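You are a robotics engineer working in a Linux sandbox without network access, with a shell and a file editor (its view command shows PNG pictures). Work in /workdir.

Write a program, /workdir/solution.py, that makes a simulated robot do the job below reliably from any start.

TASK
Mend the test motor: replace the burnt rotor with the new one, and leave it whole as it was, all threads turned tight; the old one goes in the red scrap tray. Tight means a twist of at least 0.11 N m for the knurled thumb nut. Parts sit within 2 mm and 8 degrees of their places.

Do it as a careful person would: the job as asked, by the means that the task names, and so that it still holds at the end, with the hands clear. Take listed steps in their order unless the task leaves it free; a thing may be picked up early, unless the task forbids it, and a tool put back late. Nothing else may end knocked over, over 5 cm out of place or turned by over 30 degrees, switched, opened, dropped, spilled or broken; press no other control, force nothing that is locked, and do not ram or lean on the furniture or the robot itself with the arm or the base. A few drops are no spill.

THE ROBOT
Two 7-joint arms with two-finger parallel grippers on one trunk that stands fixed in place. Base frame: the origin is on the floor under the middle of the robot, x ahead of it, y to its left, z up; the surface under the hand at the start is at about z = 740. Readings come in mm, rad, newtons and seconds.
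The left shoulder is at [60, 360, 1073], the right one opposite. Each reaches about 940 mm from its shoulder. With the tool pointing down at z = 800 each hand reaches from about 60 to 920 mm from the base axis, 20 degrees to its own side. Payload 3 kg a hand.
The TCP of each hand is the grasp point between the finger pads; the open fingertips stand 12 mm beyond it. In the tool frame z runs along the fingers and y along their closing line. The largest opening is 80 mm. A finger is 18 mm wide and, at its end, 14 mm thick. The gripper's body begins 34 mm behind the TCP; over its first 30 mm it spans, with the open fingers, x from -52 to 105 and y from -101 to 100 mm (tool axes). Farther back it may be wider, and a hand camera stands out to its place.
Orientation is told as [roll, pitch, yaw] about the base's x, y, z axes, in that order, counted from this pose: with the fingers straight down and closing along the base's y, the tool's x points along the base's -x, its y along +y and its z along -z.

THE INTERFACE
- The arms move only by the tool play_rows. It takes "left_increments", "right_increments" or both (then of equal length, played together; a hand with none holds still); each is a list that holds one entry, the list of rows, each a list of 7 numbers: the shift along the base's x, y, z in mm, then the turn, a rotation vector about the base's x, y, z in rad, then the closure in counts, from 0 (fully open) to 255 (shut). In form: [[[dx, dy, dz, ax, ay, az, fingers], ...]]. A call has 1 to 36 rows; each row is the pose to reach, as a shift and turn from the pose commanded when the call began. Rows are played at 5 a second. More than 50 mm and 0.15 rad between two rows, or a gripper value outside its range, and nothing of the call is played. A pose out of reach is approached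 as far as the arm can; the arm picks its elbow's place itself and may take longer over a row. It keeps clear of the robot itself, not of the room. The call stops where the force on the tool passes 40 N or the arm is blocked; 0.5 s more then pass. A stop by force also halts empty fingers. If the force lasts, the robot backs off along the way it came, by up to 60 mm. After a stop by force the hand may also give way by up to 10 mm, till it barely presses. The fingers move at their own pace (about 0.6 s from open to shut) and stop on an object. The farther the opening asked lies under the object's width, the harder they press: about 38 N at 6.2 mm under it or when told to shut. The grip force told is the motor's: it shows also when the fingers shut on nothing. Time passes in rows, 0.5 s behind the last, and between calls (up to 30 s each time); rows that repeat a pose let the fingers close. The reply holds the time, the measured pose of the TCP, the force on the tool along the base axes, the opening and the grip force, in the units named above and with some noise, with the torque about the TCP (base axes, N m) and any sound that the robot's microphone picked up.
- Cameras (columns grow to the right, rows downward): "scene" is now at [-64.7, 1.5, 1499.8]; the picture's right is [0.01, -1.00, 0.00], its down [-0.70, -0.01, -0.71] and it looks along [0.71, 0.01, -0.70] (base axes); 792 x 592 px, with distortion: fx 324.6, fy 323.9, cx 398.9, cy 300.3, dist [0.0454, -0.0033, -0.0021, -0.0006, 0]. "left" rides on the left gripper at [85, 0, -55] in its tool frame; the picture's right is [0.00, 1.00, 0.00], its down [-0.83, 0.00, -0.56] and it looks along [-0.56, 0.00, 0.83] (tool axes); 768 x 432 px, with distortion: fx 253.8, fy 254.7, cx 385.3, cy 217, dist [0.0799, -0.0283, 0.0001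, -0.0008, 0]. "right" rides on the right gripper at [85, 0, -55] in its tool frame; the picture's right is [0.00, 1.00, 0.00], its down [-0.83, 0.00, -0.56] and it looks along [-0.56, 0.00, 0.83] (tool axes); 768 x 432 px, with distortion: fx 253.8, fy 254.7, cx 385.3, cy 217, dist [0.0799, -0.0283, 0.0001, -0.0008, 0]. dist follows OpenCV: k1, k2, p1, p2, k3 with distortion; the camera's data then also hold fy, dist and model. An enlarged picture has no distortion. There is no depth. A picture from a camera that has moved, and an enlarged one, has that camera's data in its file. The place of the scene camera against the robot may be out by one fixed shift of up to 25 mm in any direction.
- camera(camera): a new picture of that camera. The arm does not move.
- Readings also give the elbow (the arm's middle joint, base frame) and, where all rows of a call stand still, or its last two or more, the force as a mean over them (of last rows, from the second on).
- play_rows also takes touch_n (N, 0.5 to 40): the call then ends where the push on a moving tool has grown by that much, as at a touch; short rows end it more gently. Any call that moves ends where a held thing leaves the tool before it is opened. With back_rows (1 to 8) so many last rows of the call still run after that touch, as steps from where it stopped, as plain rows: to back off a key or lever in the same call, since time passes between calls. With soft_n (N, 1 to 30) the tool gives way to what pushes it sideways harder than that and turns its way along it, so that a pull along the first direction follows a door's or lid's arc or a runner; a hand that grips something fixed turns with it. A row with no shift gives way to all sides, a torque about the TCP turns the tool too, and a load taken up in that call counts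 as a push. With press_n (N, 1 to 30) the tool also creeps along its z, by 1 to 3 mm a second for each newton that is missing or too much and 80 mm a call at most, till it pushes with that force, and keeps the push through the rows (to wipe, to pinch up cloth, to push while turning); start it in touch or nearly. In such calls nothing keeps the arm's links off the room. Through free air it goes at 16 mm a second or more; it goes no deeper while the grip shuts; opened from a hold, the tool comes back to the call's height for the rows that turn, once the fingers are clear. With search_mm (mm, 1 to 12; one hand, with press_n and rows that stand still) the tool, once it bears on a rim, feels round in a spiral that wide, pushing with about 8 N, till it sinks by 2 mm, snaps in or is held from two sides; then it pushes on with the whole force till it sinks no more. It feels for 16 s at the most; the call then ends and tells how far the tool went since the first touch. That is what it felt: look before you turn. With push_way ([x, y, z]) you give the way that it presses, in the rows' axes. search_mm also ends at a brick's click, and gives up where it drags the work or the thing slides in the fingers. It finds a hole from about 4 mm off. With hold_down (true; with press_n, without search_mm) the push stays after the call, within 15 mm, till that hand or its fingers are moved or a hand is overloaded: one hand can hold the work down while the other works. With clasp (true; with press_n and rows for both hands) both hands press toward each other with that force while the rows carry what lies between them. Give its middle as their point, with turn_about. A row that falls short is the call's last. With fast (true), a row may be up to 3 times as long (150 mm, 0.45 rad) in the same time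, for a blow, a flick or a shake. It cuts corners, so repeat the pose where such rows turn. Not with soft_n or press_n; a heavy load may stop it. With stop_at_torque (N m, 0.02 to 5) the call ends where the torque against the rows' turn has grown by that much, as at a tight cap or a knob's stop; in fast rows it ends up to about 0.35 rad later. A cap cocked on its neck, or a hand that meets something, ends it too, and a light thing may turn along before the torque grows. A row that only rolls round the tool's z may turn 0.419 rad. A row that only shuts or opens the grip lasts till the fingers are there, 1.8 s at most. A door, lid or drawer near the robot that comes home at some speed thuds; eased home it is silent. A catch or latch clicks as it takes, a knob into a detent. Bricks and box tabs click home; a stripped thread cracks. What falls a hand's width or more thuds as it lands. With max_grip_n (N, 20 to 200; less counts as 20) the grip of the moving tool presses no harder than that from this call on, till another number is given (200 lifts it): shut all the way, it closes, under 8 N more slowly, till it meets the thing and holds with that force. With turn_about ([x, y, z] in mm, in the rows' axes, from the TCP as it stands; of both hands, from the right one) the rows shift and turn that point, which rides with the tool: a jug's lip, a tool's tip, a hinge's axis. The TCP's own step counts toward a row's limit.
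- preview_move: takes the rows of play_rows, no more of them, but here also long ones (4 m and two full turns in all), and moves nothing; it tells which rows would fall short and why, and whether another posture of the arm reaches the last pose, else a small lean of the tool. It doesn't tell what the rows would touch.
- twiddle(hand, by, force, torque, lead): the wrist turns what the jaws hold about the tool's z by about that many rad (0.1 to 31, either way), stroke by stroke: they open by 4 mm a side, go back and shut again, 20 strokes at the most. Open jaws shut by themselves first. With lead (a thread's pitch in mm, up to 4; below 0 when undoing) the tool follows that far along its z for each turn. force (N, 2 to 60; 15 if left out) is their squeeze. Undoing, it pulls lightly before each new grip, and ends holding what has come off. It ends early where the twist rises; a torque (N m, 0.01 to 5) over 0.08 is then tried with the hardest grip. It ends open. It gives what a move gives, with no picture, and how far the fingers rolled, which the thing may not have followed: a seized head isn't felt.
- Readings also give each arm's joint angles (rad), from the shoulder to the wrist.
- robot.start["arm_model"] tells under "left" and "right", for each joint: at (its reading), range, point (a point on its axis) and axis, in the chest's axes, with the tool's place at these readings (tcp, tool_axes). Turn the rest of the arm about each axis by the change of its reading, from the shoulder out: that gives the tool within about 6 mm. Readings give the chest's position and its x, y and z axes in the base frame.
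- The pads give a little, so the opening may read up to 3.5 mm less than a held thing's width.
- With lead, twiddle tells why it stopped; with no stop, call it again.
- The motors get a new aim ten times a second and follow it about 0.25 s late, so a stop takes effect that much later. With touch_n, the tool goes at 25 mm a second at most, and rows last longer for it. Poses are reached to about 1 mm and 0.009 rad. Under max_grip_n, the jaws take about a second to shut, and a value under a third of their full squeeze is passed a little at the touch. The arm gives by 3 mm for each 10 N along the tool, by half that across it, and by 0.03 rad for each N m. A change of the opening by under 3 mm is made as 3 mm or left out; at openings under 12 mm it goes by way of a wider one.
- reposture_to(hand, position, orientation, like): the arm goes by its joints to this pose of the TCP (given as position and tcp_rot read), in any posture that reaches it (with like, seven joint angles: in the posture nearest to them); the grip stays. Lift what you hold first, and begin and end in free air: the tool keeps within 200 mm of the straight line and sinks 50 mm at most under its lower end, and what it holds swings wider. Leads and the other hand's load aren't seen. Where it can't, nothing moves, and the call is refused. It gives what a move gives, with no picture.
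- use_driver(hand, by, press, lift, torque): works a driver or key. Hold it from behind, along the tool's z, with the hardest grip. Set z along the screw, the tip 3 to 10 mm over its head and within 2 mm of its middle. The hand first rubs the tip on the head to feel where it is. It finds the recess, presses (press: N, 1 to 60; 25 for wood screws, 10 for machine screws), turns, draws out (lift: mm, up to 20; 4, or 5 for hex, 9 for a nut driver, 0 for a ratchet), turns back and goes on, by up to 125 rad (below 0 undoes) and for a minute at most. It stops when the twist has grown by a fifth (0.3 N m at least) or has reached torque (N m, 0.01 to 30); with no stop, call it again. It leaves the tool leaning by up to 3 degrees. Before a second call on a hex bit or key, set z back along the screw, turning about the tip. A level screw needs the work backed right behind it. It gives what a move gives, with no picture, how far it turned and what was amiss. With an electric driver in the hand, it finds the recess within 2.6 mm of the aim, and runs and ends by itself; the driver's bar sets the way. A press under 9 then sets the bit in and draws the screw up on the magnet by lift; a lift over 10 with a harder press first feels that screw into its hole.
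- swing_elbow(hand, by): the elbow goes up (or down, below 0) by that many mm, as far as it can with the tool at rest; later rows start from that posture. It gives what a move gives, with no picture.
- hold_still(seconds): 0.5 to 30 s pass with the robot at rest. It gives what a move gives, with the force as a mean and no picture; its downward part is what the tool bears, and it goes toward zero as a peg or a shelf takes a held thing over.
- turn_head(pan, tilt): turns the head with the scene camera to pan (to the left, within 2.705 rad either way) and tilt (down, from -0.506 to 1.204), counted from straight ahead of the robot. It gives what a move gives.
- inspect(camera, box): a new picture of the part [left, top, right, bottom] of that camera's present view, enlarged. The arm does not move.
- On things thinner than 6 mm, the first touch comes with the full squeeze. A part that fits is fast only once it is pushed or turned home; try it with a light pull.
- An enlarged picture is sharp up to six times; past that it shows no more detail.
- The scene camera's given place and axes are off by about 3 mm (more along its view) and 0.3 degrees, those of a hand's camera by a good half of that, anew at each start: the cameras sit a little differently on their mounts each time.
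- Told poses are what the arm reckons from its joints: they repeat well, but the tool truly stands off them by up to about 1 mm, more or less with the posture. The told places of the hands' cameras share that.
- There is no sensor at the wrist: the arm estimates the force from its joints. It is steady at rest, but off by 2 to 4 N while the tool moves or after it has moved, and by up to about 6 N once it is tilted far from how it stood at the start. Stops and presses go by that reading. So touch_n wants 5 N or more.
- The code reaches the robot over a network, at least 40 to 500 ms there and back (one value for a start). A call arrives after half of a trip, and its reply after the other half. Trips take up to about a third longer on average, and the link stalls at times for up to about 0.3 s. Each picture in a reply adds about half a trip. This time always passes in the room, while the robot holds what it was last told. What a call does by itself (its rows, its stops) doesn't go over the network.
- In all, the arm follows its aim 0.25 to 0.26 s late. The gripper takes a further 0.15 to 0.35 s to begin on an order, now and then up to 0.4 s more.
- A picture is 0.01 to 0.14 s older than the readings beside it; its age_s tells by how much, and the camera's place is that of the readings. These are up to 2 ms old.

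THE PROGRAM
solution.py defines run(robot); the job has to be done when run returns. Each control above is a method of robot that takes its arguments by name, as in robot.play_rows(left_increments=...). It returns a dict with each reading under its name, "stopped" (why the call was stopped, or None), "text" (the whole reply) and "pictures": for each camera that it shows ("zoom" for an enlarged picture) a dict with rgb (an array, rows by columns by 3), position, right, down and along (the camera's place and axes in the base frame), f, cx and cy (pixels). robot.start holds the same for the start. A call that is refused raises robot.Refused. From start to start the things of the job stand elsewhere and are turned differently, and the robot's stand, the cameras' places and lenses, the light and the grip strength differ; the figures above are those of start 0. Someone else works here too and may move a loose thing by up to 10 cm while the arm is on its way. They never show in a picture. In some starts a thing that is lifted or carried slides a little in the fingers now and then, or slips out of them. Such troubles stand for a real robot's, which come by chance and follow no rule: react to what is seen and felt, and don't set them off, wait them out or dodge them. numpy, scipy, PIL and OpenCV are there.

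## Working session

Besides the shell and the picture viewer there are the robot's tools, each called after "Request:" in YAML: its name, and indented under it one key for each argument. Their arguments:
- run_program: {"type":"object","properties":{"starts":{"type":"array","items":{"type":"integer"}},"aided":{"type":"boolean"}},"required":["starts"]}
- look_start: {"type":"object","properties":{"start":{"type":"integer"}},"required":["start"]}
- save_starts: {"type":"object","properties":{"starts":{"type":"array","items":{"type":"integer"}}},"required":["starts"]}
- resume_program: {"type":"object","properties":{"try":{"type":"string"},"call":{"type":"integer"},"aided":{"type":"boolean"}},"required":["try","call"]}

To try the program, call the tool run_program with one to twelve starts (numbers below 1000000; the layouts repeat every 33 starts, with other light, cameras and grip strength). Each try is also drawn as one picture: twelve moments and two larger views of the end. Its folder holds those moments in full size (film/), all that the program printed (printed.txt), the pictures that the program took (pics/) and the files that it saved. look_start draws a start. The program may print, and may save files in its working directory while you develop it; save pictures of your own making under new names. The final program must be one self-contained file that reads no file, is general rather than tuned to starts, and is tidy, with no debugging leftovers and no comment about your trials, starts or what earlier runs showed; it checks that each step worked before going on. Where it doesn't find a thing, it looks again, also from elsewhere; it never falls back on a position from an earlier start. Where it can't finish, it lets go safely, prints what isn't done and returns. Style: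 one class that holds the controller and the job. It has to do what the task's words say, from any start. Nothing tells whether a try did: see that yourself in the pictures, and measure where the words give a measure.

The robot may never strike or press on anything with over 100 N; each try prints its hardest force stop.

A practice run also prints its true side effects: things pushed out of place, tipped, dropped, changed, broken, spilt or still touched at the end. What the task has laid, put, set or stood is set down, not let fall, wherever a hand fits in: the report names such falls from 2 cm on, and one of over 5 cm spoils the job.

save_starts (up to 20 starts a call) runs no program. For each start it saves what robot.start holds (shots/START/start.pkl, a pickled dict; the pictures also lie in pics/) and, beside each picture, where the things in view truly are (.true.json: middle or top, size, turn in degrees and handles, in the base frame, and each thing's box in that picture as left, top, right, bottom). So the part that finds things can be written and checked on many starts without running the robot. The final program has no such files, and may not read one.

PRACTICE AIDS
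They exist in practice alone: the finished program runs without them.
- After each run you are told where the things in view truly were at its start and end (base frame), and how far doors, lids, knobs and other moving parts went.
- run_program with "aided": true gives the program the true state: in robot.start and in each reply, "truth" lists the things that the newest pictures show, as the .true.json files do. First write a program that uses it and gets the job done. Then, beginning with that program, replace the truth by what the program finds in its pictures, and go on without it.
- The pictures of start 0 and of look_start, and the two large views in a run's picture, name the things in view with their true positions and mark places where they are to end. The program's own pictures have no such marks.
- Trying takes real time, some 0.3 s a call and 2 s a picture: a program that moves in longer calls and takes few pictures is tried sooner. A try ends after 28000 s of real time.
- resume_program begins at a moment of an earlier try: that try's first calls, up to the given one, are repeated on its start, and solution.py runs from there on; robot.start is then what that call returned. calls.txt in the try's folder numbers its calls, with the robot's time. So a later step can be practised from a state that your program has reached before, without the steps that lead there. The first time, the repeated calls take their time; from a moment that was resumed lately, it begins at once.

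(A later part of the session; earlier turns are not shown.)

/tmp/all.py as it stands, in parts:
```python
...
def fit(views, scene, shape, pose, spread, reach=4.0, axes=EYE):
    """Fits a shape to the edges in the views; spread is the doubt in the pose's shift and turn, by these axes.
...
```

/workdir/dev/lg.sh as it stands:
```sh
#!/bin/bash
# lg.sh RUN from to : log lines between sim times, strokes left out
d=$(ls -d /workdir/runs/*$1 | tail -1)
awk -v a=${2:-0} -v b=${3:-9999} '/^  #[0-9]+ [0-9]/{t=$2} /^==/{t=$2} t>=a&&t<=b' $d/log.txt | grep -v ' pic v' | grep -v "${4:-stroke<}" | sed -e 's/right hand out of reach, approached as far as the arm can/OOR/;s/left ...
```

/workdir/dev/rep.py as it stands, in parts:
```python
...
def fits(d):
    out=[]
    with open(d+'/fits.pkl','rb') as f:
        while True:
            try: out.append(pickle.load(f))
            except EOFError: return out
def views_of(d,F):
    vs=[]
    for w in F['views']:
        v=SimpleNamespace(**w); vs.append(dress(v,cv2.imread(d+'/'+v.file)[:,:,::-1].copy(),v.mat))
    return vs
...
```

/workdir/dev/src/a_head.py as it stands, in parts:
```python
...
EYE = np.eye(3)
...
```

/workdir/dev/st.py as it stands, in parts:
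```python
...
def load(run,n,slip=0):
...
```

Request:
run_program:
  starts: [5,9,22,30,32,19,18,23,24,26]
  aided: true

```text
start 5: the program ran to its end; ended at 652 s after 310 calls; force stops 0; side effects: none; picture: runs/027_start5/film.png
truly, at the start (base frame, mm): motor frame middle [720.0, 80.0, 798.0], turned 90.0 degrees; field stator middle [720.0, 80.0, 793.0], turned 90.0 degrees; new rotor middle [627.0, 58.0, 754.0], turned 124.0 degrees; bearing bridge middle [720.0, 80.0, 827.0], turned 90.0 degrees; knurled thumb nut middle [720.0, 47.0, 848.0], turned 90.0 degrees; knurled thumb nut middle [720.0, 113.0, 848.0], turned 90.0 degrees; burnt rotor middle [720.0, 80.0, 798.0], turned 90.0 degrees; red scrap tray top [720.0, 305.0, 743.0], turned 90.0 degrees; leaflet middle [476.0, 80.0, 873.0], turned 90.0 degrees; red scrap tray middle [720.0, 305.0, 760.0], turned 90.0 degrees; rotor holder middle [720.0, -100.0, 748.0], turned 90.0 degrees
truly, at the end (base frame, mm): motor frame middle [720.0, 80.0, 798.0], turned 90.0 degrees; field stator middle [720.0, 81.0, 793.0], turned 88.0 degrees; new rotor middle [720.0, 80.0, 798.0], turned 159.0 degrees; bearing bridge middle [720.0, 80.0, 827.0], turned 89.0 degrees; knurled thumb nut middle [720.0, 47.0, 848.0], turned -118.0 degrees; knurled thumb nut middle [720.0, 113.0, 848.0], turned -148.0 degrees; burnt rotor middle [720.0, 303.0, 758.0], turned 180.0 degrees; red scrap tray top [720.0, 305.0, 743.0], turned 90.0 degrees; red scrap tray middle [720.0, 305.0, 760.0], turned 90.0 degrees
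Trouble at 211: the right nut has slipped from the fingers
The motor is mended.
sim t 652.2 calls 310 pics 40 cpu 33

start 9: the program ran to its end; ended at 809 s after 352 calls; force stops 0; side effects: none; picture: runs/027_start9/film.png
truly, at the start (base frame, mm): motor frame middle [720.0, -70.0, 798.0], turned 90.0 degrees; field stator middle [720.0, -70.0, 793.0], turned 90.0 degrees; new rotor middle [756.0, 47.0, 754.0], turned 57.0 degrees; bearing bridge middle [720.0, -70.0, 827.0], turned 90.0 degrees; knurled thumb nut middle [720.0, -103.0, 848.0], turned 90.0 degrees; knurled thumb nut middle [720.0, -37.0, 848.0], turned 90.0 degrees; burnt rotor middle [720.0, -70.0, 798.0], turned 90.0 degrees; red scrap tray top [720.0, 155.0, 743.0], turned 90.0 degrees; leaflet middle [505.0, 28.0, 873.0], turned 86.0 degrees; red scrap tray middle [720.0, 155.0, 760.0], turned 90.0 degrees; rotor holder middle [720.0, -250.0, 748.0], turned 90.0 degrees
truly, at the end (base frame, mm): motor frame middle [720.0, -70.0, 798.0], turned 89.0 degrees; field stator middle [721.0, -71.0, 793.0], turned 84.0 degrees; new rotor middle [720.0, -70.0, 798.0], turned 170.0 degrees; bearing bridge middle [719.0, -71.0, 827.0], turned 89.0 degrees; knurled thumb nut middle [720.0, -103.0, 848.0], turned -48.0 degrees; knurled thumb nut middle [720.0, -37.0, 848.0], turned -176.0 degrees; burnt rotor middle [710.0, 175.0, 758.0], turned -62.0 degrees; red scrap tray top [720.0, 155.0, 743.0], turned 90.0 degrees; rotor holder middle [720.0, -250.0, 748.0], turned 90.0 degrees
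Trouble at 280: the burnt rotor is not where it was
Trouble at 419: the bridge has not gone home
The motor is mended.
sim t 809.3 calls 352 pics 46 cpu 30

start 22: the program ran to its end; ended at 306 s after 121 calls; force stops 0; side effects: none; picture: runs/027_start22/film.png
truly, at the start (base frame, mm): motor frame middle [720.0, 80.0, 798.0], turned 90.0 degrees; field stator middle [720.0, 80.0, 793.0], turned 90.0 degrees; new rotor middle [651.0, 16.0, 754.0], turned 173.0 degrees; bearing bridge middle [720.0, 80.0, 827.0], turned 90.0 degrees; knurled thumb nut middle [720.0, 47.0, 848.0], turned 90.0 degrees; knurled thumb nut middle [720.0, 113.0, 848.0], turned 90.0 degrees; burnt rotor middle [720.0, 80.0, 798.0], turned 90.0 degrees; red scrap tray top [720.0, 305.0, 743.0], turned 90.0 degrees; leaflet middle [510.0, 38.0, 873.0], turned 89.0 degrees; rotor holder middle [720.0, -100.0, 748.0], turned 90.0 degrees; red scrap tray middle [720.0, 305.0, 760.0], turned 90.0 degrees
truly, at the end (base frame, mm): motor frame middle [720.0, 80.0, 798.0], turned 90.0 degrees; field stator middle [720.0, 80.0, 793.0], turned 90.0 degrees; new rotor middle [651.0, 16.0, 754.0], turned 173.0 degrees; bearing bridge middle [810.0, -180.0, 757.0], turned 90.0 degrees; knurled thumb nut middle [840.0, 240.0, 746.0], turned -94.0 degrees; knurled thumb nut middle [810.0, 180.0, 746.0], turned -41.0 degrees; burnt rotor middle [726.0, 307.0, 758.0], turned -2.0 degrees; red scrap tray top [720.0, 305.0, 743.0], turned 90.0 degrees; red scrap tray middle [720.0, 305.0, 760.0], turned 90.0 degrees
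Trouble at 286: the new rotor lies where no hand can take it
Trouble at 290: the new rotor lies where no hand can take it
Trouble at 290: the new rotor lies where no hand can take it
Trouble at 290: the new rotor lies where no hand can take it
Trouble at 290: the new rotor lies where no hand can take it
Trouble at 290: the new rotor lies where no hand can take it
Not done: put in the new rotor, put on the bridge, tighten the left nut, tighten the right nut
sim t 306.1 calls 121 pics 19 cpu 33

start 30: the program ran to its end; ended at 694 s after 306 calls; force stops 0; side effects: none; picture: runs/027_start30/film.png
truly, at the start (base frame, mm): motor frame middle [720.0, -20.0, 798.0], turned 90.0 degrees; field stator middle [720.0, -20.0, 793.0], turned 90.0 degrees; new rotor middle [695.0, -130.0, 754.0], turned 67.0 degrees; bearing bridge middle [720.0, -20.0, 827.0], turned 90.0 degrees; knurled thumb nut middle [720.0, -53.0, 848.0], turned 90.0 degrees; knurled thumb nut middle [720.0, 13.0, 848.0], turned 90.0 degrees; burnt rotor middle [720.0, -20.0, 798.0], turned 90.0 degrees; red scrap tray top [720.0, 205.0, 743.0], turned 90.0 degrees; leaflet middle [491.0, -14.0, 873.0], turned 90.0 degrees; red scrap tray middle [720.0, 205.0, 760.0], turned 90.0 degrees; rotor holder middle [720.0, -200.0, 748.0], turned 90.0 degrees
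truly, at the end (base frame, mm): motor frame middle [720.0, -20.0, 798.0], turned 89.0 degrees; field stator middle [721.0, -20.0, 793.0], turned 89.0 degrees; new rotor middle [720.0, -20.0, 798.0], turned 162.0 degrees; bearing bridge middle [720.0, -21.0, 827.0], turned 89.0 degrees; knurled thumb nut middle [720.0, -53.0, 848.0], turned -46.0 degrees; knurled thumb nut middle [720.0, 13.0, 848.0], turned 11.0 degrees; burnt rotor middle [717.0, 213.0, 758.0], turned 116.0 degrees; red scrap tray top [720.0, 205.0, 743.0], turned 90.0 degrees; red scrap tray middle [720.0, 205.0, 760.0], turned 90.0 degrees; rotor holder middle [719.0, -201.0, 748.0], turned 90.0 degrees
Trouble at 282: the burnt rotor is not where it was
The motor is mended.
sim t 694.1 calls 306 pics 42 cpu 29

start 32: the program ran to its end; ended at 802 s after 325 calls; force stops 0; side effects: none; picture: runs/027_start32/film.png
truly, at the start (base frame, mm): motor frame middle [770.0, -20.0, 798.0], turned 90.0 degrees; field stator middle [770.0, -20.0, 793.0], turned 90.0 degrees; new rotor middle [789.0, 98.0, 754.0], turned -62.0 degrees; bearing bridge middle [770.0, -20.0, 827.0], turned 90.0 degrees; knurled thumb nut middle [770.0, -53.0, 848.0], turned 90.0 degrees; knurled thumb nut middle [770.0, 13.0, 848.0], turned 90.0 degrees; burnt rotor middle [770.0, -20.0, 798.0], turned 90.0 degrees; red scrap tray top [770.0, 205.0, 743.0], turned 90.0 degrees; leaflet middle [560.0, -134.0, 873.0], turned 85.0 degrees; rotor holder middle [770.0, -200.0, 748.0], turned 90.0 degrees; red scrap tray middle [770.0, 205.0, 760.0], turned 90.0 degrees
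truly, at the end (base frame, mm): motor frame middle [770.0, -20.0, 798.0], turned 89.0 degrees; field stator middle [769.0, -20.0, 793.0], turned 90.0 degrees; new rotor middle [770.0, -20.0, 798.0], turned 39.0 degrees; bearing bridge middle [770.0, -20.0, 827.0], turned 89.0 degrees; knurled thumb nut middle [770.0, -53.0, 848.0], turned -47.0 degrees; knurled thumb nut middle [770.0, 13.0, 848.0], turned -140.0 degrees; burnt rotor middle [771.0, 206.0, 758.0], turned 179.0 degrees; red scrap tray top [770.0, 205.0, 743.0], turned 90.0 degrees; leaflet middle [560.0, -134.0, 873.0], turned 85.0 degrees; red scrap tray middle [770.0, 205.0, 760.0], turned 90.0 degrees; rotor holder middle [770.0, -200.0, 748.0], turned 90.0 degrees
Trouble at 325: the new rotor is not where it was
The motor is mended.
sim t 802.1 calls 325 pics 46 cpu 39

start 19: the program ran to its end; ended at 686 s after 319 calls; force stops 0; side effects: none; picture: runs/027_start19/film.png
truly, at the start (base frame, mm): motor frame middle [720.0, 30.0, 798.0], turned 90.0 degrees; field stator middle [720.0, 30.0, 793.0], turned 90.0 degrees; new rotor middle [825.0, 11.0, 754.0], turned -53.0 degrees; bearing bridge middle [720.0, 30.0, 827.0], turned 90.0 degrees; knurled thumb nut middle [720.0, -3.0, 848.0], turned 90.0 degrees; knurled thumb nut middle [720.0, 63.0, 848.0], turned 90.0 degrees; burnt rotor middle [720.0, 30.0, 798.0], turned 90.0 degrees; red scrap tray top [720.0, 255.0, 743.0], turned 90.0 degrees; leaflet middle [540.0, -67.0, 873.0], turned 94.0 degrees; rotor holder middle [720.0, -150.0, 748.0], turned 90.0 degrees; red scrap tray middle [720.0, 255.0, 760.0], turned 90.0 degrees
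truly, at the end (base frame, mm): motor frame middle [720.0, 30.0, 798.0], turned 90.0 degrees; field stator middle [720.0, 30.0, 793.0], turned 90.0 degrees; new rotor middle [720.0, 30.0, 798.0], turned 22.0 degrees; bearing bridge middle [719.0, 30.0, 827.0], turned 89.0 degrees; knurled thumb nut middle [720.0, -3.0, 848.0], turned 166.0 degrees; knurled thumb nut middle [720.0, 63.0, 848.0], turned -161.0 degrees; burnt rotor middle [727.0, 256.0, 758.0], turned 0.0 degrees; red scrap tray top [720.0, 255.0, 743.0], turned 90.0 degrees; red scrap tray middle [720.0, 255.0, 760.0], turned 90.0 degrees
Trouble at 262: the burnt rotor has slipped from the fingers
The motor is mended.
sim t 686.4 calls 319 pics 43 cpu 30

start 18: the program ran to its end; ended at 181 s after 70 calls; force stops 3, the hardest at 55 N; side effects: mr scrap was pushed out of place; picture: runs/027_start18/film.png
truly, at the start (base frame, mm): motor frame middle [770.0, 30.0, 798.0], turned 90.0 degrees; field stator middle [770.0, 30.0, 793.0], turned 90.0 degrees; new rotor middle [675.0, -178.0, 754.0], turned 146.0 degrees; bearing bridge middle [770.0, 30.0, 827.0], turned 90.0 degrees; knurled thumb nut middle [770.0, -3.0, 848.0], turned 90.0 degrees; knurled thumb nut middle [770.0, 63.0, 848.0], turned 90.0 degrees; burnt rotor middle [770.0, 30.0, 798.0], turned 90.0 degrees; red scrap tray top [770.0, 255.0, 743.0], turned 90.0 degrees; leaflet middle [549.0, 128.0, 873.0], turned 82.0 degrees; red scrap tray middle [770.0, 255.0, 760.0], turned 90.0 degrees; rotor holder middle [770.0, -150.0, 748.0], turned 90.0 degrees
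truly, at the end (base frame, mm): motor frame middle [723.0, 338.0, 773.0], turned 114.0 degrees; field stator middle [719.0, 336.0, 772.0], turned 114.0 degrees; new rotor middle [675.0, -178.0, 754.0], turned 146.0 degrees; bearing bridge middle [751.0, 350.0, 772.0], turned 114.0 degrees; knurled thumb nut middle [781.0, 333.0, 789.0], turned 114.0 degrees; knurled thumb nut middle [758.0, 385.0, 755.0], turned 112.0 degrees; burnt rotor middle [725.0, 339.0, 772.0], turned 114.0 degrees; red scrap tray top [824.0, 249.0, 743.0], turned 74.0 degrees; leaflet middle [548.0, 128.0, 873.0], turned 82.0 degrees; red scrap tray middle [824.0, 249.0, 760.0], turned 74.0 degrees
Trouble at 31: the left nut is not where it was
Trouble at 79: the left nut is not where it was
Trouble at 109: the left nut is not where it was
Trouble at 145: the left arm was stopped: stopped in row 18 (left hand): the force on the tool passed its limit at 43 N (the readings are from after the stop); the commanded pose is now the measured one
Trouble at 161: the left arm was stopped: stopped in row 14 (left hand): the force on the tool passed its limit at 55 N (the readings are from after the stop); the commanded pose is now the measured one
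Trouble at 176: the left arm was stopped: stopped in row 15 (left hand): the force on the tool passed its limit at 49 N (the readings are from after the stop); the commanded pose is now the measured one
Trouble at 177: the left nut has slipped from the fingers
Not done: take off the left nut, take off the right nut, take off the bridge, scrap the burnt rotor, put in the new rotor, put on the bridge, tighten the left nut, tighten the right nut
sim t 181.3 calls 70 pics 24 cpu 71

start 23: the program ran to its end; ended at 752 s after 337 calls; force stops 0; side effects: none; picture: runs/027_start23/film.png
truly, at the start (base frame, mm): motor frame middle [720.0, -20.0, 798.0], turned 90.0 degrees; field stator middle [720.0, -20.0, 793.0], turned 90.0 degrees; new rotor middle [643.0, -132.0, 754.0], turned -77.0 degrees; bearing bridge middle [720.0, -20.0, 827.0], turned 90.0 degrees; knurled thumb nut middle [720.0, -53.0, 848.0], turned 90.0 degrees; knurled thumb nut middle [720.0, 13.0, 848.0], turned 90.0 degrees; burnt rotor middle [720.0, -20.0, 798.0], turned 90.0 degrees; red scrap tray top [720.0, 205.0, 743.0], turned 90.0 degrees; leaflet middle [482.0, -30.0, 873.0], turned 90.0 degrees; red scrap tray middle [720.0, 205.0, 760.0], turned 90.0 degrees; rotor holder middle [720.0, -200.0, 748.0], turned 90.0 degrees
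truly, at the end (base frame, mm): motor frame middle [720.0, -20.0, 798.0], turned 90.0 degrees; field stator middle [720.0, -20.0, 793.0], turned 90.0 degrees; new rotor middle [720.0, -20.0, 798.0], turned -164.0 degrees; bearing bridge middle [720.0, -20.0, 827.0], turned 89.0 degrees; knurled thumb nut middle [720.0, -53.0, 848.0], turned -47.0 degrees; knurled thumb nut middle [720.0, 13.0, 848.0], turned -176.0 degrees; burnt rotor middle [719.0, 209.0, 758.0], turned 116.0 degrees; red scrap tray top [720.0, 205.0, 743.0], turned 90.0 degrees; red scrap tray middle [720.0, 205.0, 760.0], turned 90.0 degrees; rotor holder middle [720.0, -200.0, 748.0], turned 90.0 degrees
Trouble at 369: the left nut is not where it was
The motor is mended.
sim t 752.1 calls 337 pics 46 cpu 37

start 24: the program ran to its end; ended at 1556 s after 878 calls; force stops 0; side effects: none; picture: runs/027_start24/film.png
truly, at the start (base frame, mm): motor frame middle [720.0, 80.0, 798.0], turned 90.0 degrees; field stator middle [720.0, 80.0, 793.0], turned 90.0 degrees; new rotor middle [618.0, -128.0, 754.0], turned -104.0 degrees; bearing bridge middle [720.0, 80.0, 827.0], turned 90.0 degrees; knurled thumb nut middle [720.0, 47.0, 848.0], turned 90.0 degrees; knurled thumb nut middle [720.0, 113.0, 848.0], turned 90.0 degrees; burnt rotor middle [720.0, 80.0, 798.0], turned 90.0 degrees; red scrap tray top [720.0, 305.0, 743.0], turned 90.0 degrees; leaflet middle [496.0, 169.0, 873.0], turned 85.0 degrees; rotor holder middle [720.0, -100.0, 748.0], turned 90.0 degrees; red scrap tray middle [720.0, 305.0, 760.0], turned 90.0 degrees
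truly, at the end (base frame, mm): motor frame middle [720.0, 80.0, 798.0], turned 90.0 degrees; field stator middle [721.0, 81.0, 793.0], turned 91.0 degrees; new rotor middle [720.0, 80.0, 798.0], turned 156.0 degrees; bearing bridge middle [719.0, 81.0, 827.0], turned -91.0 degrees; knurled thumb nut middle [840.0, 270.0, 746.0], turned -91.0 degrees; knurled thumb nut middle [600.0, -120.0, 749.0], turned 0.0 degrees; burnt rotor middle [726.0, 304.0, 758.0], turned 0.0 degrees; red scrap tray top [720.0, 305.0, 743.0], turned 90.0 degrees; red scrap tray middle [720.0, 305.0, 760.0], turned 90.0 degrees; leaflet middle [496.0, 169.0, 873.0], turned 85.0 degrees
Trouble at 115: the left nut has slipped from the fingers
Trouble at 311: the new rotor has slipped from the fingers
Trouble at 387: the bridge is not where it was
Trouble at 476: the bridge is not where it was
Trouble at 736: the left nut can't be taken in hand
Trouble at 905: the left nut can't be taken in hand
Trouble at 1068: the left nut can't be taken in hand
Trouble at 1231: the left nut can't be taken in hand
Trouble at 1392: the left nut can't be taken in hand
Trouble at 1551: the left nut can't be taken in hand
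Not done: tighten the left nut, tighten the right nut
sim t 1555.7 calls 878 pics 194 cpu 402

start 26: the program ran to its end; ended at 691 s after 318 calls; force stops 0; side effects: none; picture: runs/027_start26/film.png
truly, at the start (base frame, mm): motor frame middle [770.0, -70.0, 798.0], turned 90.0 degrees; field stator middle [770.0, -70.0, 793.0], turned 90.0 degrees; new rotor middle [833.0, -232.0, 754.0], turned -131.0 degrees; bearing bridge middle [770.0, -70.0, 827.0], turned 90.0 degrees; knurled thumb nut middle [770.0, -103.0, 848.0], turned 90.0 degrees; knurled thumb nut middle [770.0, -37.0, 848.0], turned 90.0 degrees; burnt rotor middle [770.0, -70.0, 798.0], turned 90.0 degrees; red scrap tray top [770.0, 155.0, 743.0], turned 90.0 degrees; leaflet middle [533.0, -113.0, 873.0], turned 92.0 degrees; red scrap tray middle [770.0, 155.0, 760.0], turned 90.0 degrees; rotor holder middle [770.0, -250.0, 748.0], turned 90.0 degrees
truly, at the end (base frame, mm): motor frame middle [770.0, -70.0, 798.0], turned 89.0 degrees; field stator middle [771.0, -71.0, 793.0], turned 87.0 degrees; new rotor middle [770.0, -71.0, 798.0], turned -173.0 degrees; bearing bridge middle [770.0, -72.0, 827.0], turned 88.0 degrees; knurled thumb nut middle [770.0, -103.0, 848.0], turned -49.0 degrees; knurled thumb nut middle [770.0, -37.0, 848.0], turned -178.0 degrees; burnt rotor middle [768.0, 157.0, 758.0], turned 118.0 degrees; red scrap tray top [770.0, 155.0, 743.0], turned 90.0 degrees; rotor holder middle [770.0, -250.0, 748.0], turned 90.0 degrees; leaflet middle [533.0, -113.0, 873.0], turned 92.0 degrees
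The motor is mended.
sim t 690.8 calls 318 pics 47 cpu 32
```

```bash
cd /workdir/dev; W=200 ./lg.sh 027_start18 0 40 | head -40
```

```text
 #1 1.0 l 1 [599.2,249.9,1119.0] [0.002,-0.002,-0.002] F [0.1,-0.1,-0.1] w 50.1 0.0 0.124 0.199 
 #2 2.2 r 1 [601.0,-232.7,1113.0] [0.0,0.0,-0.002] F [-0.1,0.1,-0.1] w 50.1 0.0 0.084 0.232 
 #3 3.1 travel<survey r 2 [585.0,-170.3,1079.8] [-0.002,0.0,-0.003] F [0.4,-0.8,1.2] w 50.1 0.1 0.143 0.354 
 #4 4.3 travel<survey l 3 [584.5,170.6,1079.9] [0.003,-0.002,0.0] F [0.8,0.8,1.4] w 50.1 0.1 0.197 0.354 
 fit1 survey pads q 0.38 at [ 590.3 169.6 1077.7] z [ 0. 0. -1.] moved [ 5.5 -0.9 -2.2] [ 0. -0. -0.]
 fit2 survey pads q 0.73 at [ 584.5 -168.2 1079.4] z [ 0. -0. -1.] moved [-0.6 1.6 -0.6] [-0. 0. 0.]
 fit3 spot leaflet q 0.70 at [644.4 108.7 740. ] z [-0. -0. 1.] moved [ 3.2 9.9 -0. ] [ 0. -0. 0.01] ERR [ 95.4 -19.3 -133. ] tilt 0
 fit4 spot leaflet q 0.34 at [630.9 96.6 740. ] z [-0. -0. 1.] moved [10.2 -2. 0. ] [ 0. -0. 0.04] ERR [ 81.9 -31.4 -133. ] tilt 0
 fit5 spot leaflet q 0.27 at [613. 95.1 740. ] z [-0. -0. 1.] moved [ 4.4 -2.4 0. ] [ 0. -0. 0.01] ERR [ 64. -32.9 -133. ] tilt 0
 fit6 spot tray q 0.65 at [770.3 254.1 740. ] z [-0. 0. 1.] moved [-2.1 2.2 0. ] [-0. -0. 0.04] ERR [ 0.3 -0.9 0. ] tilt 0
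 fit7 spot tray q 0.64 at [770.1 254.3 740. ] z [-0. 0. 1.] moved [0.2 0.4 0. ] [-0. -0. 0.07] ERR [ 0.1 -0.7 0. ] tilt 0
 fit8 spot tray q 0.43 at [784.9 269.4 740. ] z [-0. 0. 1.] moved [ 2. -1.1 -0. ] [-0. -0. 0.08] ERR [14.9 14.4 -0. ] tilt 0
 fit9 spot whole q 0.65 at [769.5 26.4 740. ] z [-0. 0. 1.] moved [ 2.3 -0.2 0. ] [-0. -0. 0.04] ERR [-0.5 -3.6 0. ] tilt 0
 fit10 spot whole q 0.64 at [769.6 26.5 740. ] z [-0. 0. 1.] moved [2.1 0.2 0. ] [-0. -0. 0.04] ERR [-0.5 -3.5 0. ] tilt 0
 fit11 spot whole q 0.65 at [769.6 26.5 740. ] z [-0. 0. 1.] moved [ 1.5 -0.6 0. ] [-0. -0. 0.] ERR [-0.4 -3.5 0. ] tilt 0
 fit12 spot holder q 0.72 at [ 769.5 -150.6 740. ] z [ 0. -0. 1.] moved [2.4 0.6 0. ] [0. 0. 0.01] ERR [-0.5 -0.6 0. ] tilt 0
 fit13 spot holder q 0.46 at [ 765.8 -155.7 740. ] z [0. 0. 1.] moved [ 1. -1.2 -0. ] [-0. 0. 0.01] ERR [-4.2 -5.7 -0. ] tilt 0
 fit14 spot holder q 0.44 at [ 765.9 -155.6 740. ] z [0. 0. 1.] moved [ 1.5 -3.8 -0. ] [-0. 0. 0.01] ERR [-4.1 -5.6 -0. ] tilt 0
 fit15 spot new rotor q 0.56 at [ 666.4 -183.4 763.9] z [ 0.58 0.81 -0.08] moved [ 3.1 -1.9 1.8] [-0.07 0.05 -0.03] ERR [-5.1 -0.4 9.4] tilt 90
 fit16 spot new rotor q 0.46 at [ 671.9 -182.9 754.1] z [ 0.56 0.83 -0. ] moved [5.5 0.4 0. ] [-0. 0. 0.03] ERR [0.3 0.1 0.1] tilt 90
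 fit17 spot new rotor q 0.54 at [ 669.5 -183.5 758. ] z [ 0.58 0.81 -0.07] moved [2.3 1.2 1.1] [ 0.04 -0.03 0.03] ERR [-1.9 -0.6 3.6] tilt 90
 fit18 spot new rotor q 0.46 at [ 671.9 -182.9 754.1] z [ 0.56 0.83 -0. ] moved [2.5 0.6 0. ] [-0. 0. 0.03] ERR [0.4 0.1 0.1] tilt 90
 fit19 spot new rotor q 0.36 at [ 671.9 -182.2 755.8] z [-0.52 -0.85 -0.04] moved [ 1.4 -1.7 0.7] [ 0.01 -0.01 -0.03] ERR [-6.3 -9.3 1.5] tilt 90
 fit20 spot new rotor q 0.34 at [ 672.8 -182.9 754.1] z [-0.55 -0.83 -0. ] moved [ 0.9 -0.7 0. ] [ 0. -0. -0.03] ERR [ -5.5 -10. 0.1] tilt 90
 fit21 spot new rotor q 0.39 at [ 668.9 -181.4 762.3] z [-0.45 -0.87 -0.2 ] moved [ 1.8 -4. 1.3] [ 0.02 -0. -0.08] ERR [-8.8 -8.7 7.1] tilt 90
 fit22 spot new rotor q 0.34 at [ 672.7 -182.8 754.1] z [-0.55 -0.84 -0. ] moved [ 3.7 -1.4 0. ] [ 0. -0. -0.1] ERR [-5.6 -9.9 0.1] tilt 90
 fit23 spot new rotor q 0.27 at [762.7 32.5 814.6] z [ 0.92 0.38 -0.1 ] moved [ 2.9 -2.5 -0.5] [ 0.01 -0.01 0. ] ERR [ 93.3 212.8 60. ] tilt 90
 fit24 spot new rotor q 0.23 at [760.8 32.4 830.7] z [ 0.89 0.45 -0. ] moved [-1.9 -0.1 -0. ] [-0. 0. 0.08] ERR [ 91.2 213.2 76.7] tilt 90
 fit25 spot new rotor q 0.40 at [ 665.1 -181.9 765. ] z [-0.5 -0.87 0.01] moved [ 1.9 -0.5 2.9] [-0.01 0.01 0.07] ERR [-12.9 -9.2 11.1] tilt 90
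 fit26 spot new rotor q 0.35 at [ 672.6 -182.8 754.1] z [-0.55 -0.83 -0. ] moved [ 7.5 -0.9 0. ] [ 0. -0. -0.06] ERR [-5.8 -9.9 0.1] tilt 90
 fit27 spot new rotor q 0.32 at [ 669.7 -183.9 757.6] z [-0.6 -0.8 0.1] moved [2.6 0.8 0.7] [ 0.02 -0.01 0.01] ERR [ -8.9 -10.7 4.2] tilt 90
 fit28 spot new rotor q 0.31 at [ 672.5 -182.9 754.1] z [-0.57 -0.82 -0. ] moved [2.8 0.9 0. ] [ 0. -0. 0.04] ERR [ -5.9 -10. 0.1] tilt 90
 fit29 spot new rotor q 0.49 at [ 671.3 -183. 755.6] z [0.56 0.83 0.01] moved [ 0.7 -2.5 0.5] [-0.02 0.01 -0.07] ERR [-0.3 0.1 1.6] tilt 90
 fit30 spot new rotor q 0.45 at [ 671.9 -183. 754.1] z [ 0.56 0.83 -0. ] moved [0.6 0. 0. ] [-0. 0. 0.] ERR [0.3 0.1 0.1] tilt 90
 fit31 spot new rotor q 0.55 at [ 668.5 -182.1 761.8] z [0.47 0.86 0.2 ] moved [ 1.3 -4.7 0.9] [ 0.03 0. -0.11] ERR [-3.7 1.2 9.1] tilt 90
 fit32 spot new rotor q 0.47 at [ 671.9 -182.9 754.1] z [0.55 0.83 0. ] moved [ 3.4 -0.9 0. ] [ 0. -0. -0.09] ERR [0.3 0.2 0.1] tilt 90
 fit33 spot new rotor q 0.26 at [762.2 33.5 814.6] z [-0.93 -0.35 0.09] moved [ 2.4 -1.6 -0.5] [ 0.01 -0.01 -0.02] ERR [ 81.5 209.3 61.2] tilt 90
 fit34 spot new rotor q 0.28 at [762.4 33. 830.2] z [-0.93 -0.37 -0. ] moved [ 0.3 -0.5 -0. ] [-0. -0. 0.01] ERR [ 81.8 208.7 76.2] tilt 90
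 fit35 spot new rotor q 0.21 at [769.3 26.4 795. ] z [-0.03 -0.01 1. ] moved [-0.2 -0.1 -0.4] [ 0.01 -0.03 -0. ] ERR [ 94.1 204.4 47.1] tilt 90
 #9 13.1 travel<take_turn r 7 [600.1,-438.7,1080.1] [0.0,0.0,-0.002] F [1.5,-2.0,-0.2] w 50.1 0.0 -0.108 -0.143 
```

View /workdir/runs/027_start18/film.png

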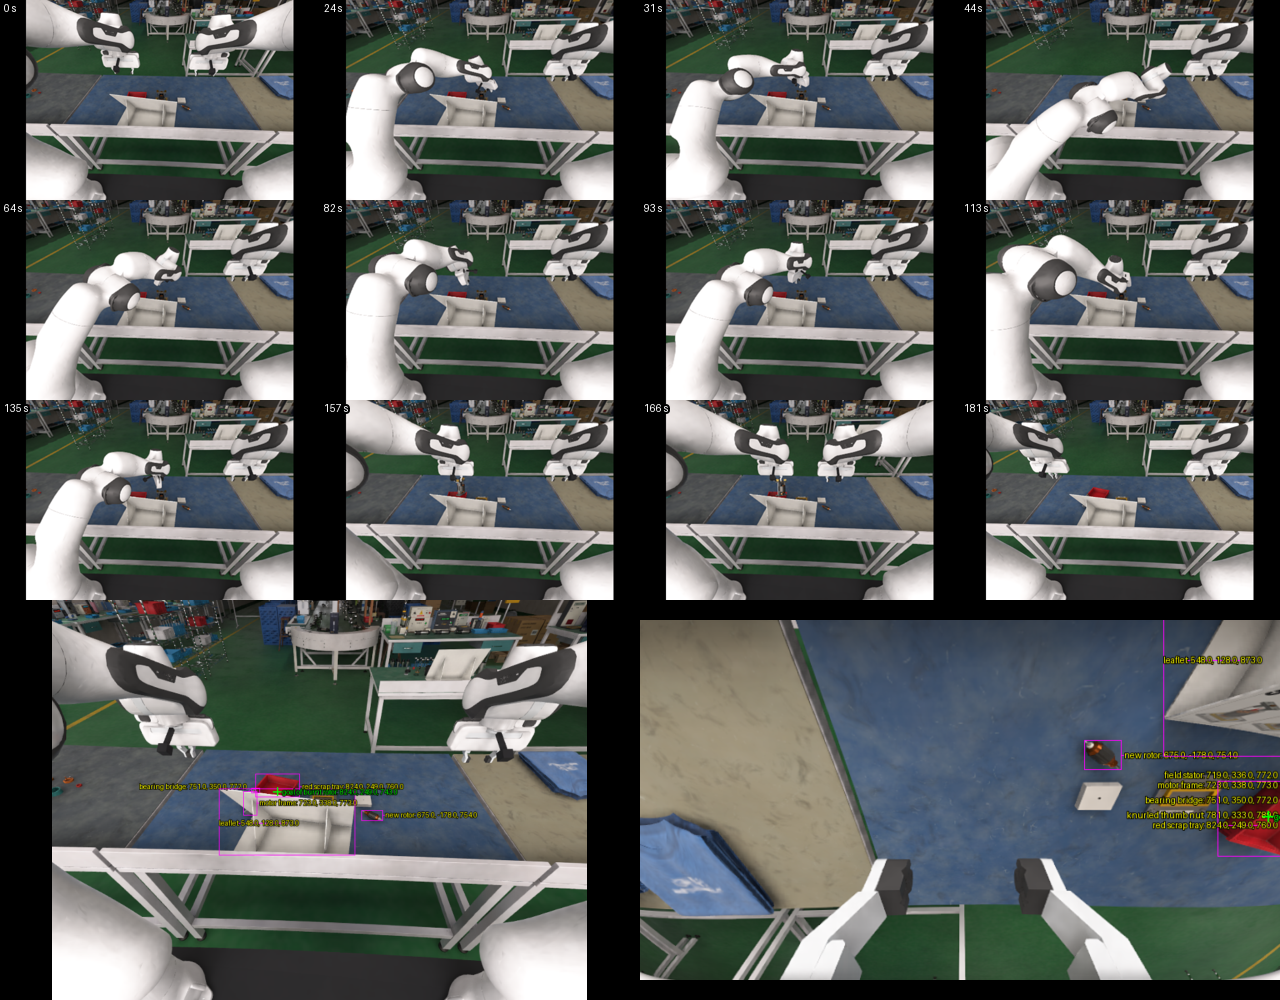

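```bash
cd /workdir/dev; cat rep.py | head -40; python rep.py 027_start18 1 2; grep -h 'survey pads' ../runs/02[67]_*/log.txt | awk '{$1="";print}' | sed 's/survey pads//; s/at \[[^]]*\] z \[[^]]*\]//' | cut -c1-60 | paste - - | sed 's/  */ /g' | sed 's/\[[^]]*\] *\(\t\|$\)/\1/g'
```

```text
"""replay of logged fits.  rep.py RUNDIR n n n  -> /tmp/a.png"""
import sys; sys.path.insert(0,'/workdir/dev')
from off import *
def fits(d):
    out=[]
    with open(d+'/fits.pkl','rb') as f:
        while True:
            try: out.append(pickle.load(f))
            except EOFError: return out
def views_of(d,F):
    vs=[]
    for w in F['views']:
        v=SimpleNamespace(**w); vs.append(dress(v,cv2.imread(d+'/'+v.file)[:,:,::-1].copy(),v.mat))
    return vs
def sh(s): return SHAPES[s] if isinstance(s,str) else s
def scene_of(F): return [(sh(s),p,R) for s,p,R in F['scene']]
def show(d,F,res=None,k=0):
    v=views_of(d,F)[k]; im=draw(v,[(sh(F['shape']),*(res or F['res']))]+v.own[:1]*0)
    cv2.putText(im,'%d %s %s %.2f'%(F['n'],F['who'],F['name'],F['q']),(5,15),0,.5,(0,255,255),1); return im
def rundir(a):
    import os
    return a if os.path.isdir(a) else sorted(glob.glob('/workdir/runs/*'+a))[-1]
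if __name__=='__main__':
    d=rundir(sys.argv[1]); Fs={F['n']:F for F in fits(d)}
    ims=[show(d,Fs[int(a.split(':')[0])],k=int((a+':0').split(':')[1])) for a in sys.argv[2:]]
    ims=[im[:, max(0,(im.shape[1]-768)//2):][:, :768] for im in ims]
    sheet(ims,2 if len(ims)>1 else 1)
 q 0.63 moved [ 1.6 -0.5 0.4] 	 q 0.78 moved [-0.8 1. 0.7] 
 q 0.42 moved [-1.2 -0. 0.2] 	 q 0.78 moved [ 1.5 -0.2 -0.4] 
 q 0.59 moved [0.8 1. 0.9] 	 q 0.67 moved [-1. 1.8 0.1] 
 q 0.34 moved [ 4.1 0.6 -3.3] 	 q 0.54 moved [-3. 0.2 0.4] 
 q 0.64 moved [ 1.6 -1.5 -0.6] 	 q 0.73 moved [-2. -0.1 3.2] 
 q 0.65 moved [-0.6 -2.2 1.4] 	 q 0.46 moved [ 1.2 1.3 -2.1] 
 q 0.67 moved [ 2.1 0.7 -1.2] 	 q 0.70 moved [1.9 2.2 2.1] 
 q 0.52 moved [-1.2 -1. -0.5] 	 q 0.69 moved [-0.2 0.6 -0.5] 
 q 0.58 moved [0.1 0.2 1.4] 	 q 0.69 moved [-1.7 -1.8 -1.9] 
 q 0.47 moved [-2.7 0.6 -0.2] 	 q 0.55 moved [-0.8 -0.8 1.2] 
 q 0.60 moved [-2.8 -1.6 1. ] 	 q 0.65 moved [ 0.8 -1.6 -3.7] 
 q 0.77 moved [ 0.6 1. -1.5] 	 q 0.76 moved [-1. 1.5 2.5] 
 q 0.38 moved [ 5.5 -0.9 -2.2] 	 q 0.73 moved [-0.6 1.6 -0.6] 
 q 0.48 moved [ 1.9 2.5 -0.1] 	 q 0.56 moved [2.6 0.9 0.1] 
 q 0.72 moved [0.1 0.4 1. ] 	 q 0.59 moved [ 2.6 1.1 -2.8] 
 q 0.60 moved [ 2. -1.2 -1.7] 	 q 0.62 moved [0.2 1.2 0.8] 
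 q 0.45 moved [1.7 1.6 1.9] 	 q 0.48 moved [ 0.1 -0.2 -2.8] 
 q 0.52 moved [-1.3 -1.7 -0.4] 	 q 0.43 moved [-1.2 0.6 1.7] 
 q 0.46 moved [-1.4 -0.6 -1.8] 	 q 0.59 moved [ 0.1 -0.9 -1.5] 
 q 0.44 moved [ 0.5 -0. 1.3] 	 q 0.44 moved [ 1.3 0.5 -1.1] 
 q 0.67 moved [-2.7 0.6 -0.2] 	 q 0.51 moved [-0.8 -0.8 1.2] 
 q 0.74 moved [ 0.6 1. -1.5] 	 q 0.74 moved [-1. 1.5 2.5] 
```

View /tmp/a.png

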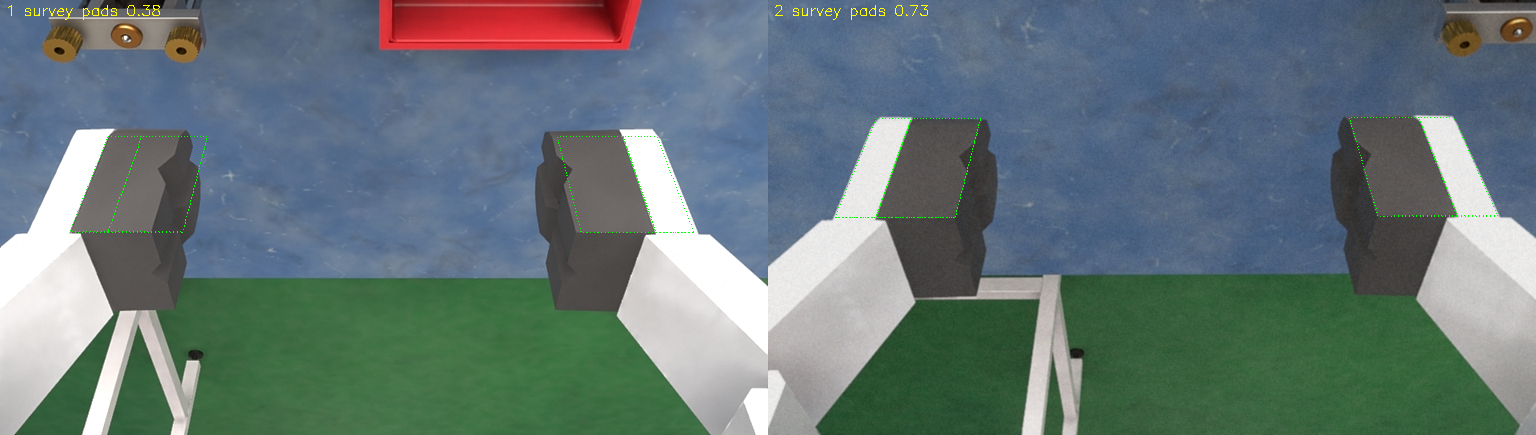

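```bash
cd /workdir/dev; W=170 ./lg.sh 027_start18 13 146 | grep -v 'spot \|#' | head -30; cat off.py | head -30; cat > t10.py <<'EOF'
from rep import *
import itertools,time
def first(d):
    with open(d+'/fits.pkl','rb') as f: return [pickle.load(f) for _ in range(2)]
for d in sorted(glob.glob('/workdir/runs/0[12][5679]_*')):
    try: Fs=first(d)
    except Exception as e: continue
    if Fs[0]['name']!='pads': continue
    out=d[-11:]
    for F in Fs:
        v=views_of(d,F); p,R=F['pose']; t=time.time()
        res=[fit(v,[],F['shape'],(p+s,R),[3]*3+[0.003]*3,2.5) for s in np.vstack([np.zeros(3),3*EYE,-3*EYE])@v[0].axes]
        b=max(res,key=lambda r:r[1]); n=sum(np.linalg.norm(r[0][0]-b[0][0])<.5 for r in res)
        out+=' | old %.2f new %.2f n %d diff %.1f %s'%(F['q'],b[1],n,np.linalg.norm(b[0][0]-F['res'][0]),(b[0][0]-p).round(1))
    print(out)
print(time.time()-t)
EOF
OMP_NUM_THREADS=1 python t10.py
```

```text
== 17.1 unscrew left nut cpu 9
 fit52 see_motor motor q 0.28 at [770.3 27.7 740. ] z [0. 0. 1.] moved [ 0.7 1.2 -0. ] [-0. 0. -0.] ERR [ 0.3 -2.3 -0. ] tilt 0
 fit53 look left nut q 0.15 at [770.7 61.4 847.5] z [0. 0. 1.] moved [ 0.5 0.7 -1. ] [-0. 0. 0.] ERR [ 0.7 -1.6 -0.5] tilt 0
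!! TROUBLE the left nut is not where it was
== 64.4 unscrew left nut cpu 35
 pick left left nut cost 0.0 [0. 0. 8.5] [ 0. 0. -1.]
 fit138 look left nut q 0.15 at [771.6 63.5 851.9] z [ 0. -0.01 1. ] moved [ 1.5 -2.9 -0.1] [ 0.01 0. -0.02] ERR [1.6 0.5 3.9] tilt 0
!! TROUBLE the left nut is not where it was
== 93.4 unscrew left nut cpu 50
 fit181 see_motor motor q 0.56 at [773.6 27.6 740. ] z [0. 0. 1.] moved [ 3.3 -0.1 0. ] [-0. 0. -0.] ERR [ 3.6 -2.4 0. ] tilt 0
 fit182 look left nut q 0.16 at [773.5 58.4 852.1] z [0. 0.01 1. ] moved [ 1.1 1.6 -1. ] [-0.01 0. -0. ] ERR [ 3.5 -4.6 4.1] tilt 0
!! TROUBLE the left nut is not where it was
== 125.5 unscrew left nut cpu 63
 pick left left nut cost 0.0 [0. 0. 8.5] [ 0. 0. -1.]
 fit225 look left nut q 0.67 at [767.3 66.9 851.2] z [-0.02 0.01 1. ] moved [-4.1 -0.8 1.9] [-0.01 -0.02 -0.23] ERR [-2.7 3.9 3.2] tilt 0
!! TROUBLE the left arm was stopped: stopped in row 18 (left hand): the force on the tool passed its limit at 43 N (the readings are from after the stop); the commanded p
"""offline helpers"""
import sys,glob,numpy as np,cv2,pickle,time
sys.path.insert(0,'/workdir/dev'); import viz
src=''.join(open(f).read() for f in sorted(glob.glob('/workdir/dev/src/*.py')))
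open('/tmp/all.py','w').write(src); exec(compile(src,'/tmp/all.py','exec'))
np.set_printoptions(precision=2,suppress=True,linewidth=200)
STARTS=[0,2,5,9,10,13,14,20,21,25,29,31]
def dress(v,rgb,mat=None):
    v.raw=rgb; v.rgb=cv2.GaussianBlur(rgb.astype(np.float32),(0,0),0.8); v.mat=mat_tones(v) if mat is None else mat; v.shares=colour_shares(v.rgb,v.mat); return v
def draw(view,scene,up=1,col=(0,255,0),im=None):
    if im is None: im=cv2.resize(view.raw[:,:,::-1],None,fx=up,fy=up,interpolation=cv2.INTER_CUBIC)
    for sh,p,R in scene:
        if sh.radius>1000: continue
        P,_=outline(view,sh,p,R,np.linalg.norm(p-view.place)/view.focal[0]*3/up)
        px,d=project(view,P); ok=(d>5)&(px>0).all(1)&(px<view.size).all(1); P,px,d=P[ok],px[ok],d[ok]
        if not len(P): continue
        dd,_,_=cast(view.place,(P-view.place)/d[:,None],scene)
        for u,v in ((px[dd>d-.3]+.5)*up-.5).round().astype(int):
            if v<im.shape[0] and u<im.shape[1]: im[v,u]=col
    return im
def sheet(ims,cols,out='/tmp/a.png'):
    h=max(i.shape[0] for i in ims); w=max(i.shape[1] for i in ims); S=np.zeros((h*-(-len(ims)//cols),w*cols,3),np.uint8)
    for k,i in enumerate(ims): S[k//cols*h:k//cols*h+i.shape[0],k%cols*w:k%cols*w+i.shape[1]]=i
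    cv2.imwrite(out,S)
def pose_of(last,h): return np.array(last[h+'_position']),Rotation.from_euler('xyz',last[h+'_tcp_rot']).as_matrix()@DOWN
/015_start0 | old 0.43 new 0.43 n 2 diff 0.0 [-1.4  0.9  1.2] | old 0.65 new 0.65 n 5 diff 0.0 [-0.1  0.6 -0.9]
/015_start1 | old 0.53 new 0.53 n 3 diff 0.0 [ 0.1  0.4 -0.1] | old 0.65 new 0.65 n 3 diff 0.0 [-0.4 -1.9  1.6]
015_start10 | old 0.65 new 0.64 n 4 diff 0.0 [ 1.6 -0.5  0.4] | old 0.78 new 0.78 n 5 diff 0.1 [-0.8  1.   0.7]
/015_start2 | old 0.60 new 0.60 n 4 diff 0.1 [0.2 0.2 1.3] | old 0.72 new 0.72 n 1 diff 0.0 [-1.6 -1.8 -1.9]
/016_start0 | old 0.43 new 0.43 n 2 diff 0.0 [-1.4  0.9  1.2] | old 0.67 new 0.67 n 5 diff 0.1 [-0.   0.6 -1. ]
/016_start1 | old 0.54 new 0.53 n 3 diff 0.0 [ 0.1  0.4 -0.1] | old 0.66 new 0.65 n 3 diff 0.0 [-0.4 -1.9  1.6]
/016_start2 | old 0.59 new 0.59 n 4 diff 0.0 [0.2 0.2 1.4] | old 0.71 new 0.71 n 1 diff 0.0 [-1.6 -1.8 -1.9]
/016_start3 | old 0.62 new 0.62 n 5 diff 0.0 [-0.8 -1.   0.3] | old 0.63 new 0.64 n 4 diff 0.1 [-0.8  1.4 -1.6]
/016_start4 | old 0.58 new 0.58 n 2 diff 0.1 [ 0.6  0.5 -4.3] | old 0.61 new 0.60 n 4 diff 0.0 [-0.4 -0.2 -0.6]
/016_start6 | old 0.72 new 0.71 n 5 diff 0.0 [ 0.9 -1.3  0.7] | old 0.58 new 0.57 n 4 diff 0.1 [ 1.1 -0.5  0.1]
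/019_start0 | old 0.43 new 0.43 n 2 diff 0.0 [-1.4  0.9  1.2] | old 0.66 new 0.66 n 5 diff 0.1 [-0.   0.6 -1. ]
/019_start1 | old 0.54 new 0.54 n 3 diff 0.0 [ 0.1  0.4 -0.1] | old 0.65 new 0.64 n 3 diff 0.0 [-0.4 -1.9  1.6]
/019_start3 | old 0.63 new 0.63 n 5 diff 0.0 [-0.9 -1.   0.4] | old 0.65 new 0.65 n 4 diff 0.0 [-0.8  1.4 -1.6]
/019_start4 | old 0.56 new 0.56 n 2 diff 0.1 [ 0.6  0.5 -4.3] | old 0.59 new 0.60 n 4 diff 0.0 [-0.4 -0.2 -0.5]
/019_start6 | old 0.74 new 0.73 n 5 diff 0.0 [ 0.9 -1.3  0.8] | old 0.58 new 0.57 n 4 diff 0.1 [ 1.1 -0.5  0.1]
/019_start7 | old 0.64 new 0.63 n 4 diff 0.0 [-0.4 -0.4  2.2] | old 0.51 new 0.51 n 5 diff 0.0 [ 0.5 -0.6  1. ]
026_start10 | old 0.63 new 0.63 n 4 diff 0.0 [ 1.6 -0.5  0.4] | old 0.78 new 0.78 n 5 diff 0.0 [-0.8  1.   0.7]
026_start11 | old 0.42 new 0.43 n 4 diff 0.0 [-1.1 -0.1  0.2] | old 0.78 new 0.78 n 4 diff 0.0 [ 1.6 -0.2 -0.4]
026_start12 | old 0.59 new 0.60 n 5 diff 0.0 [0.8 1.  0.9] | old 0.67 new 0.66 n 4 diff 0.0 [-1.   1.8  0.1]
026_start13 | old 0.34 new 0.49 n 1 diff 6.3 [-0.8  3.  -0.1] | old 0.54 new 0.54 n 3 diff 0.0 [-2.9  0.2  0.4]
026_start14 | old 0.64 new 0.64 n 4 diff 0.0 [ 1.6 -1.5 -0.6] | old 0.73 new 0.72 n 4 diff 0.0 [-2.  -0.1  3.2]
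026_start15 | old 0.65 new 0.65 n 3 diff 0.0 [-0.6 -2.2  1.4] | old 0.46 new 0.46 n 5 diff 0.1 [ 1.3  1.3 -2.1]
026_start16 | old 0.67 new 0.68 n 3 diff 0.1 [ 2.2  0.7 -1.2] | old 0.70 new 0.70 n 2 diff 0.0 [1.9 2.2 2.1]
026_start17 | old 0.52 new 0.51 n 4 diff 0.0 [-1.2 -1.  -0.4] | old 0.69 new 0.69 n 5 diff 0.1 [-0.1  0.6 -0.6]
/026_start2 | old 0.58 new 0.58 n 4 diff 0.0 [0.2 0.2 1.4] | old 0.69 new 0.69 n 1 diff 0.0 [-1.6 -1.8 -1.9]
/026_start5 | old 0.47 new 0.47 n 2 diff 0.0 [-2.7  0.6 -0.2] | old 0.55 new 0.55 n 3 diff 0.0 [-0.8 -0.8  1.2]
/026_start8 | old 0.60 new 0.60 n 2 diff 0.0 [-2.8 -1.6  1.1] | old 0.65 new 0.65 n 2 diff 0.0 [ 0.8 -1.5 -3.7]
/026_start9 | old 0.77 new 0.76 n 5 diff 0.0 [ 0.7  1.  -1.5] | old 0.76 new 0.75 n 3 diff 0.0 [-1.   1.5  2.5]
027_start18 | old 0.38 new 0.57 n 1 diff 6.5 [ 0.3 -3.1  1. ] | old 0.73 new 0.74 n 4 diff 0.0 [-0.6  1.6 -0.6]
027_start19 | old 0.48 new 0.48 n 1 diff 0.1 [ 2.   2.5 -0.1] | old 0.56 new 0.55 n 4 diff 0.0 [2.7 0.9 0.1]
027_start22 | old 0.72 new 0.72 n 4 diff 0.0 [0.2 0.4 1. ] | old 0.59 new 0.58 n 3 diff 0.1 [ 2.7  1.1 -2.9]
027_start23 | old 0.60 new 0.59 n 4 diff 0.1 [ 2.  -1.2 -1.7] | old 0.62 new 0.61 n 5 diff 0.1 [0.3 1.2 0.8]
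027_start24 | old 0.45 new 0.45 n 3 diff 0.0 [1.7 1.6 1.9] | old 0.48 new 0.48 n 2 diff 0.1 [ 0.1 -0.2 -2.9]
027_start26 | old 0.52 new 0.53 n 4 diff 0.0 [-1.3 -1.7 -0.4] | old 0.43 new 0.43 n 3 diff 0.0 [-1.2  0.6  1.7]
027_start30 | old 0.46 new 0.45 n 2 diff 0.1 [-1.3 -0.6 -1.8] | old 0.59 new 0.59 n 5 diff 0.0 [ 0.2 -0.9 -1.6]
027_start32 | old 0.44 new 0.44 n 4 diff 0.0 [ 0.4 -0.1  1.4] | old 0.44 new 0.44 n 4 diff 0.0 [ 1.3  0.5 -1.1]
/027_start5 | old 0.67 new 0.67 n 2 diff 0.0 [-2.7  0.6 -0.2] | old 0.51 new 0.51 n 3 diff 0.0 [-0.8 -0.8  1.2]
/027_start9 | old 0.74 new 0.74 n 5 diff 0.0 [ 0.7  1.  -1.5] | old 0.74 new 0.73 n 3 diff 0.0 [-1.   1.5  2.5]
0.11078715324401855
```

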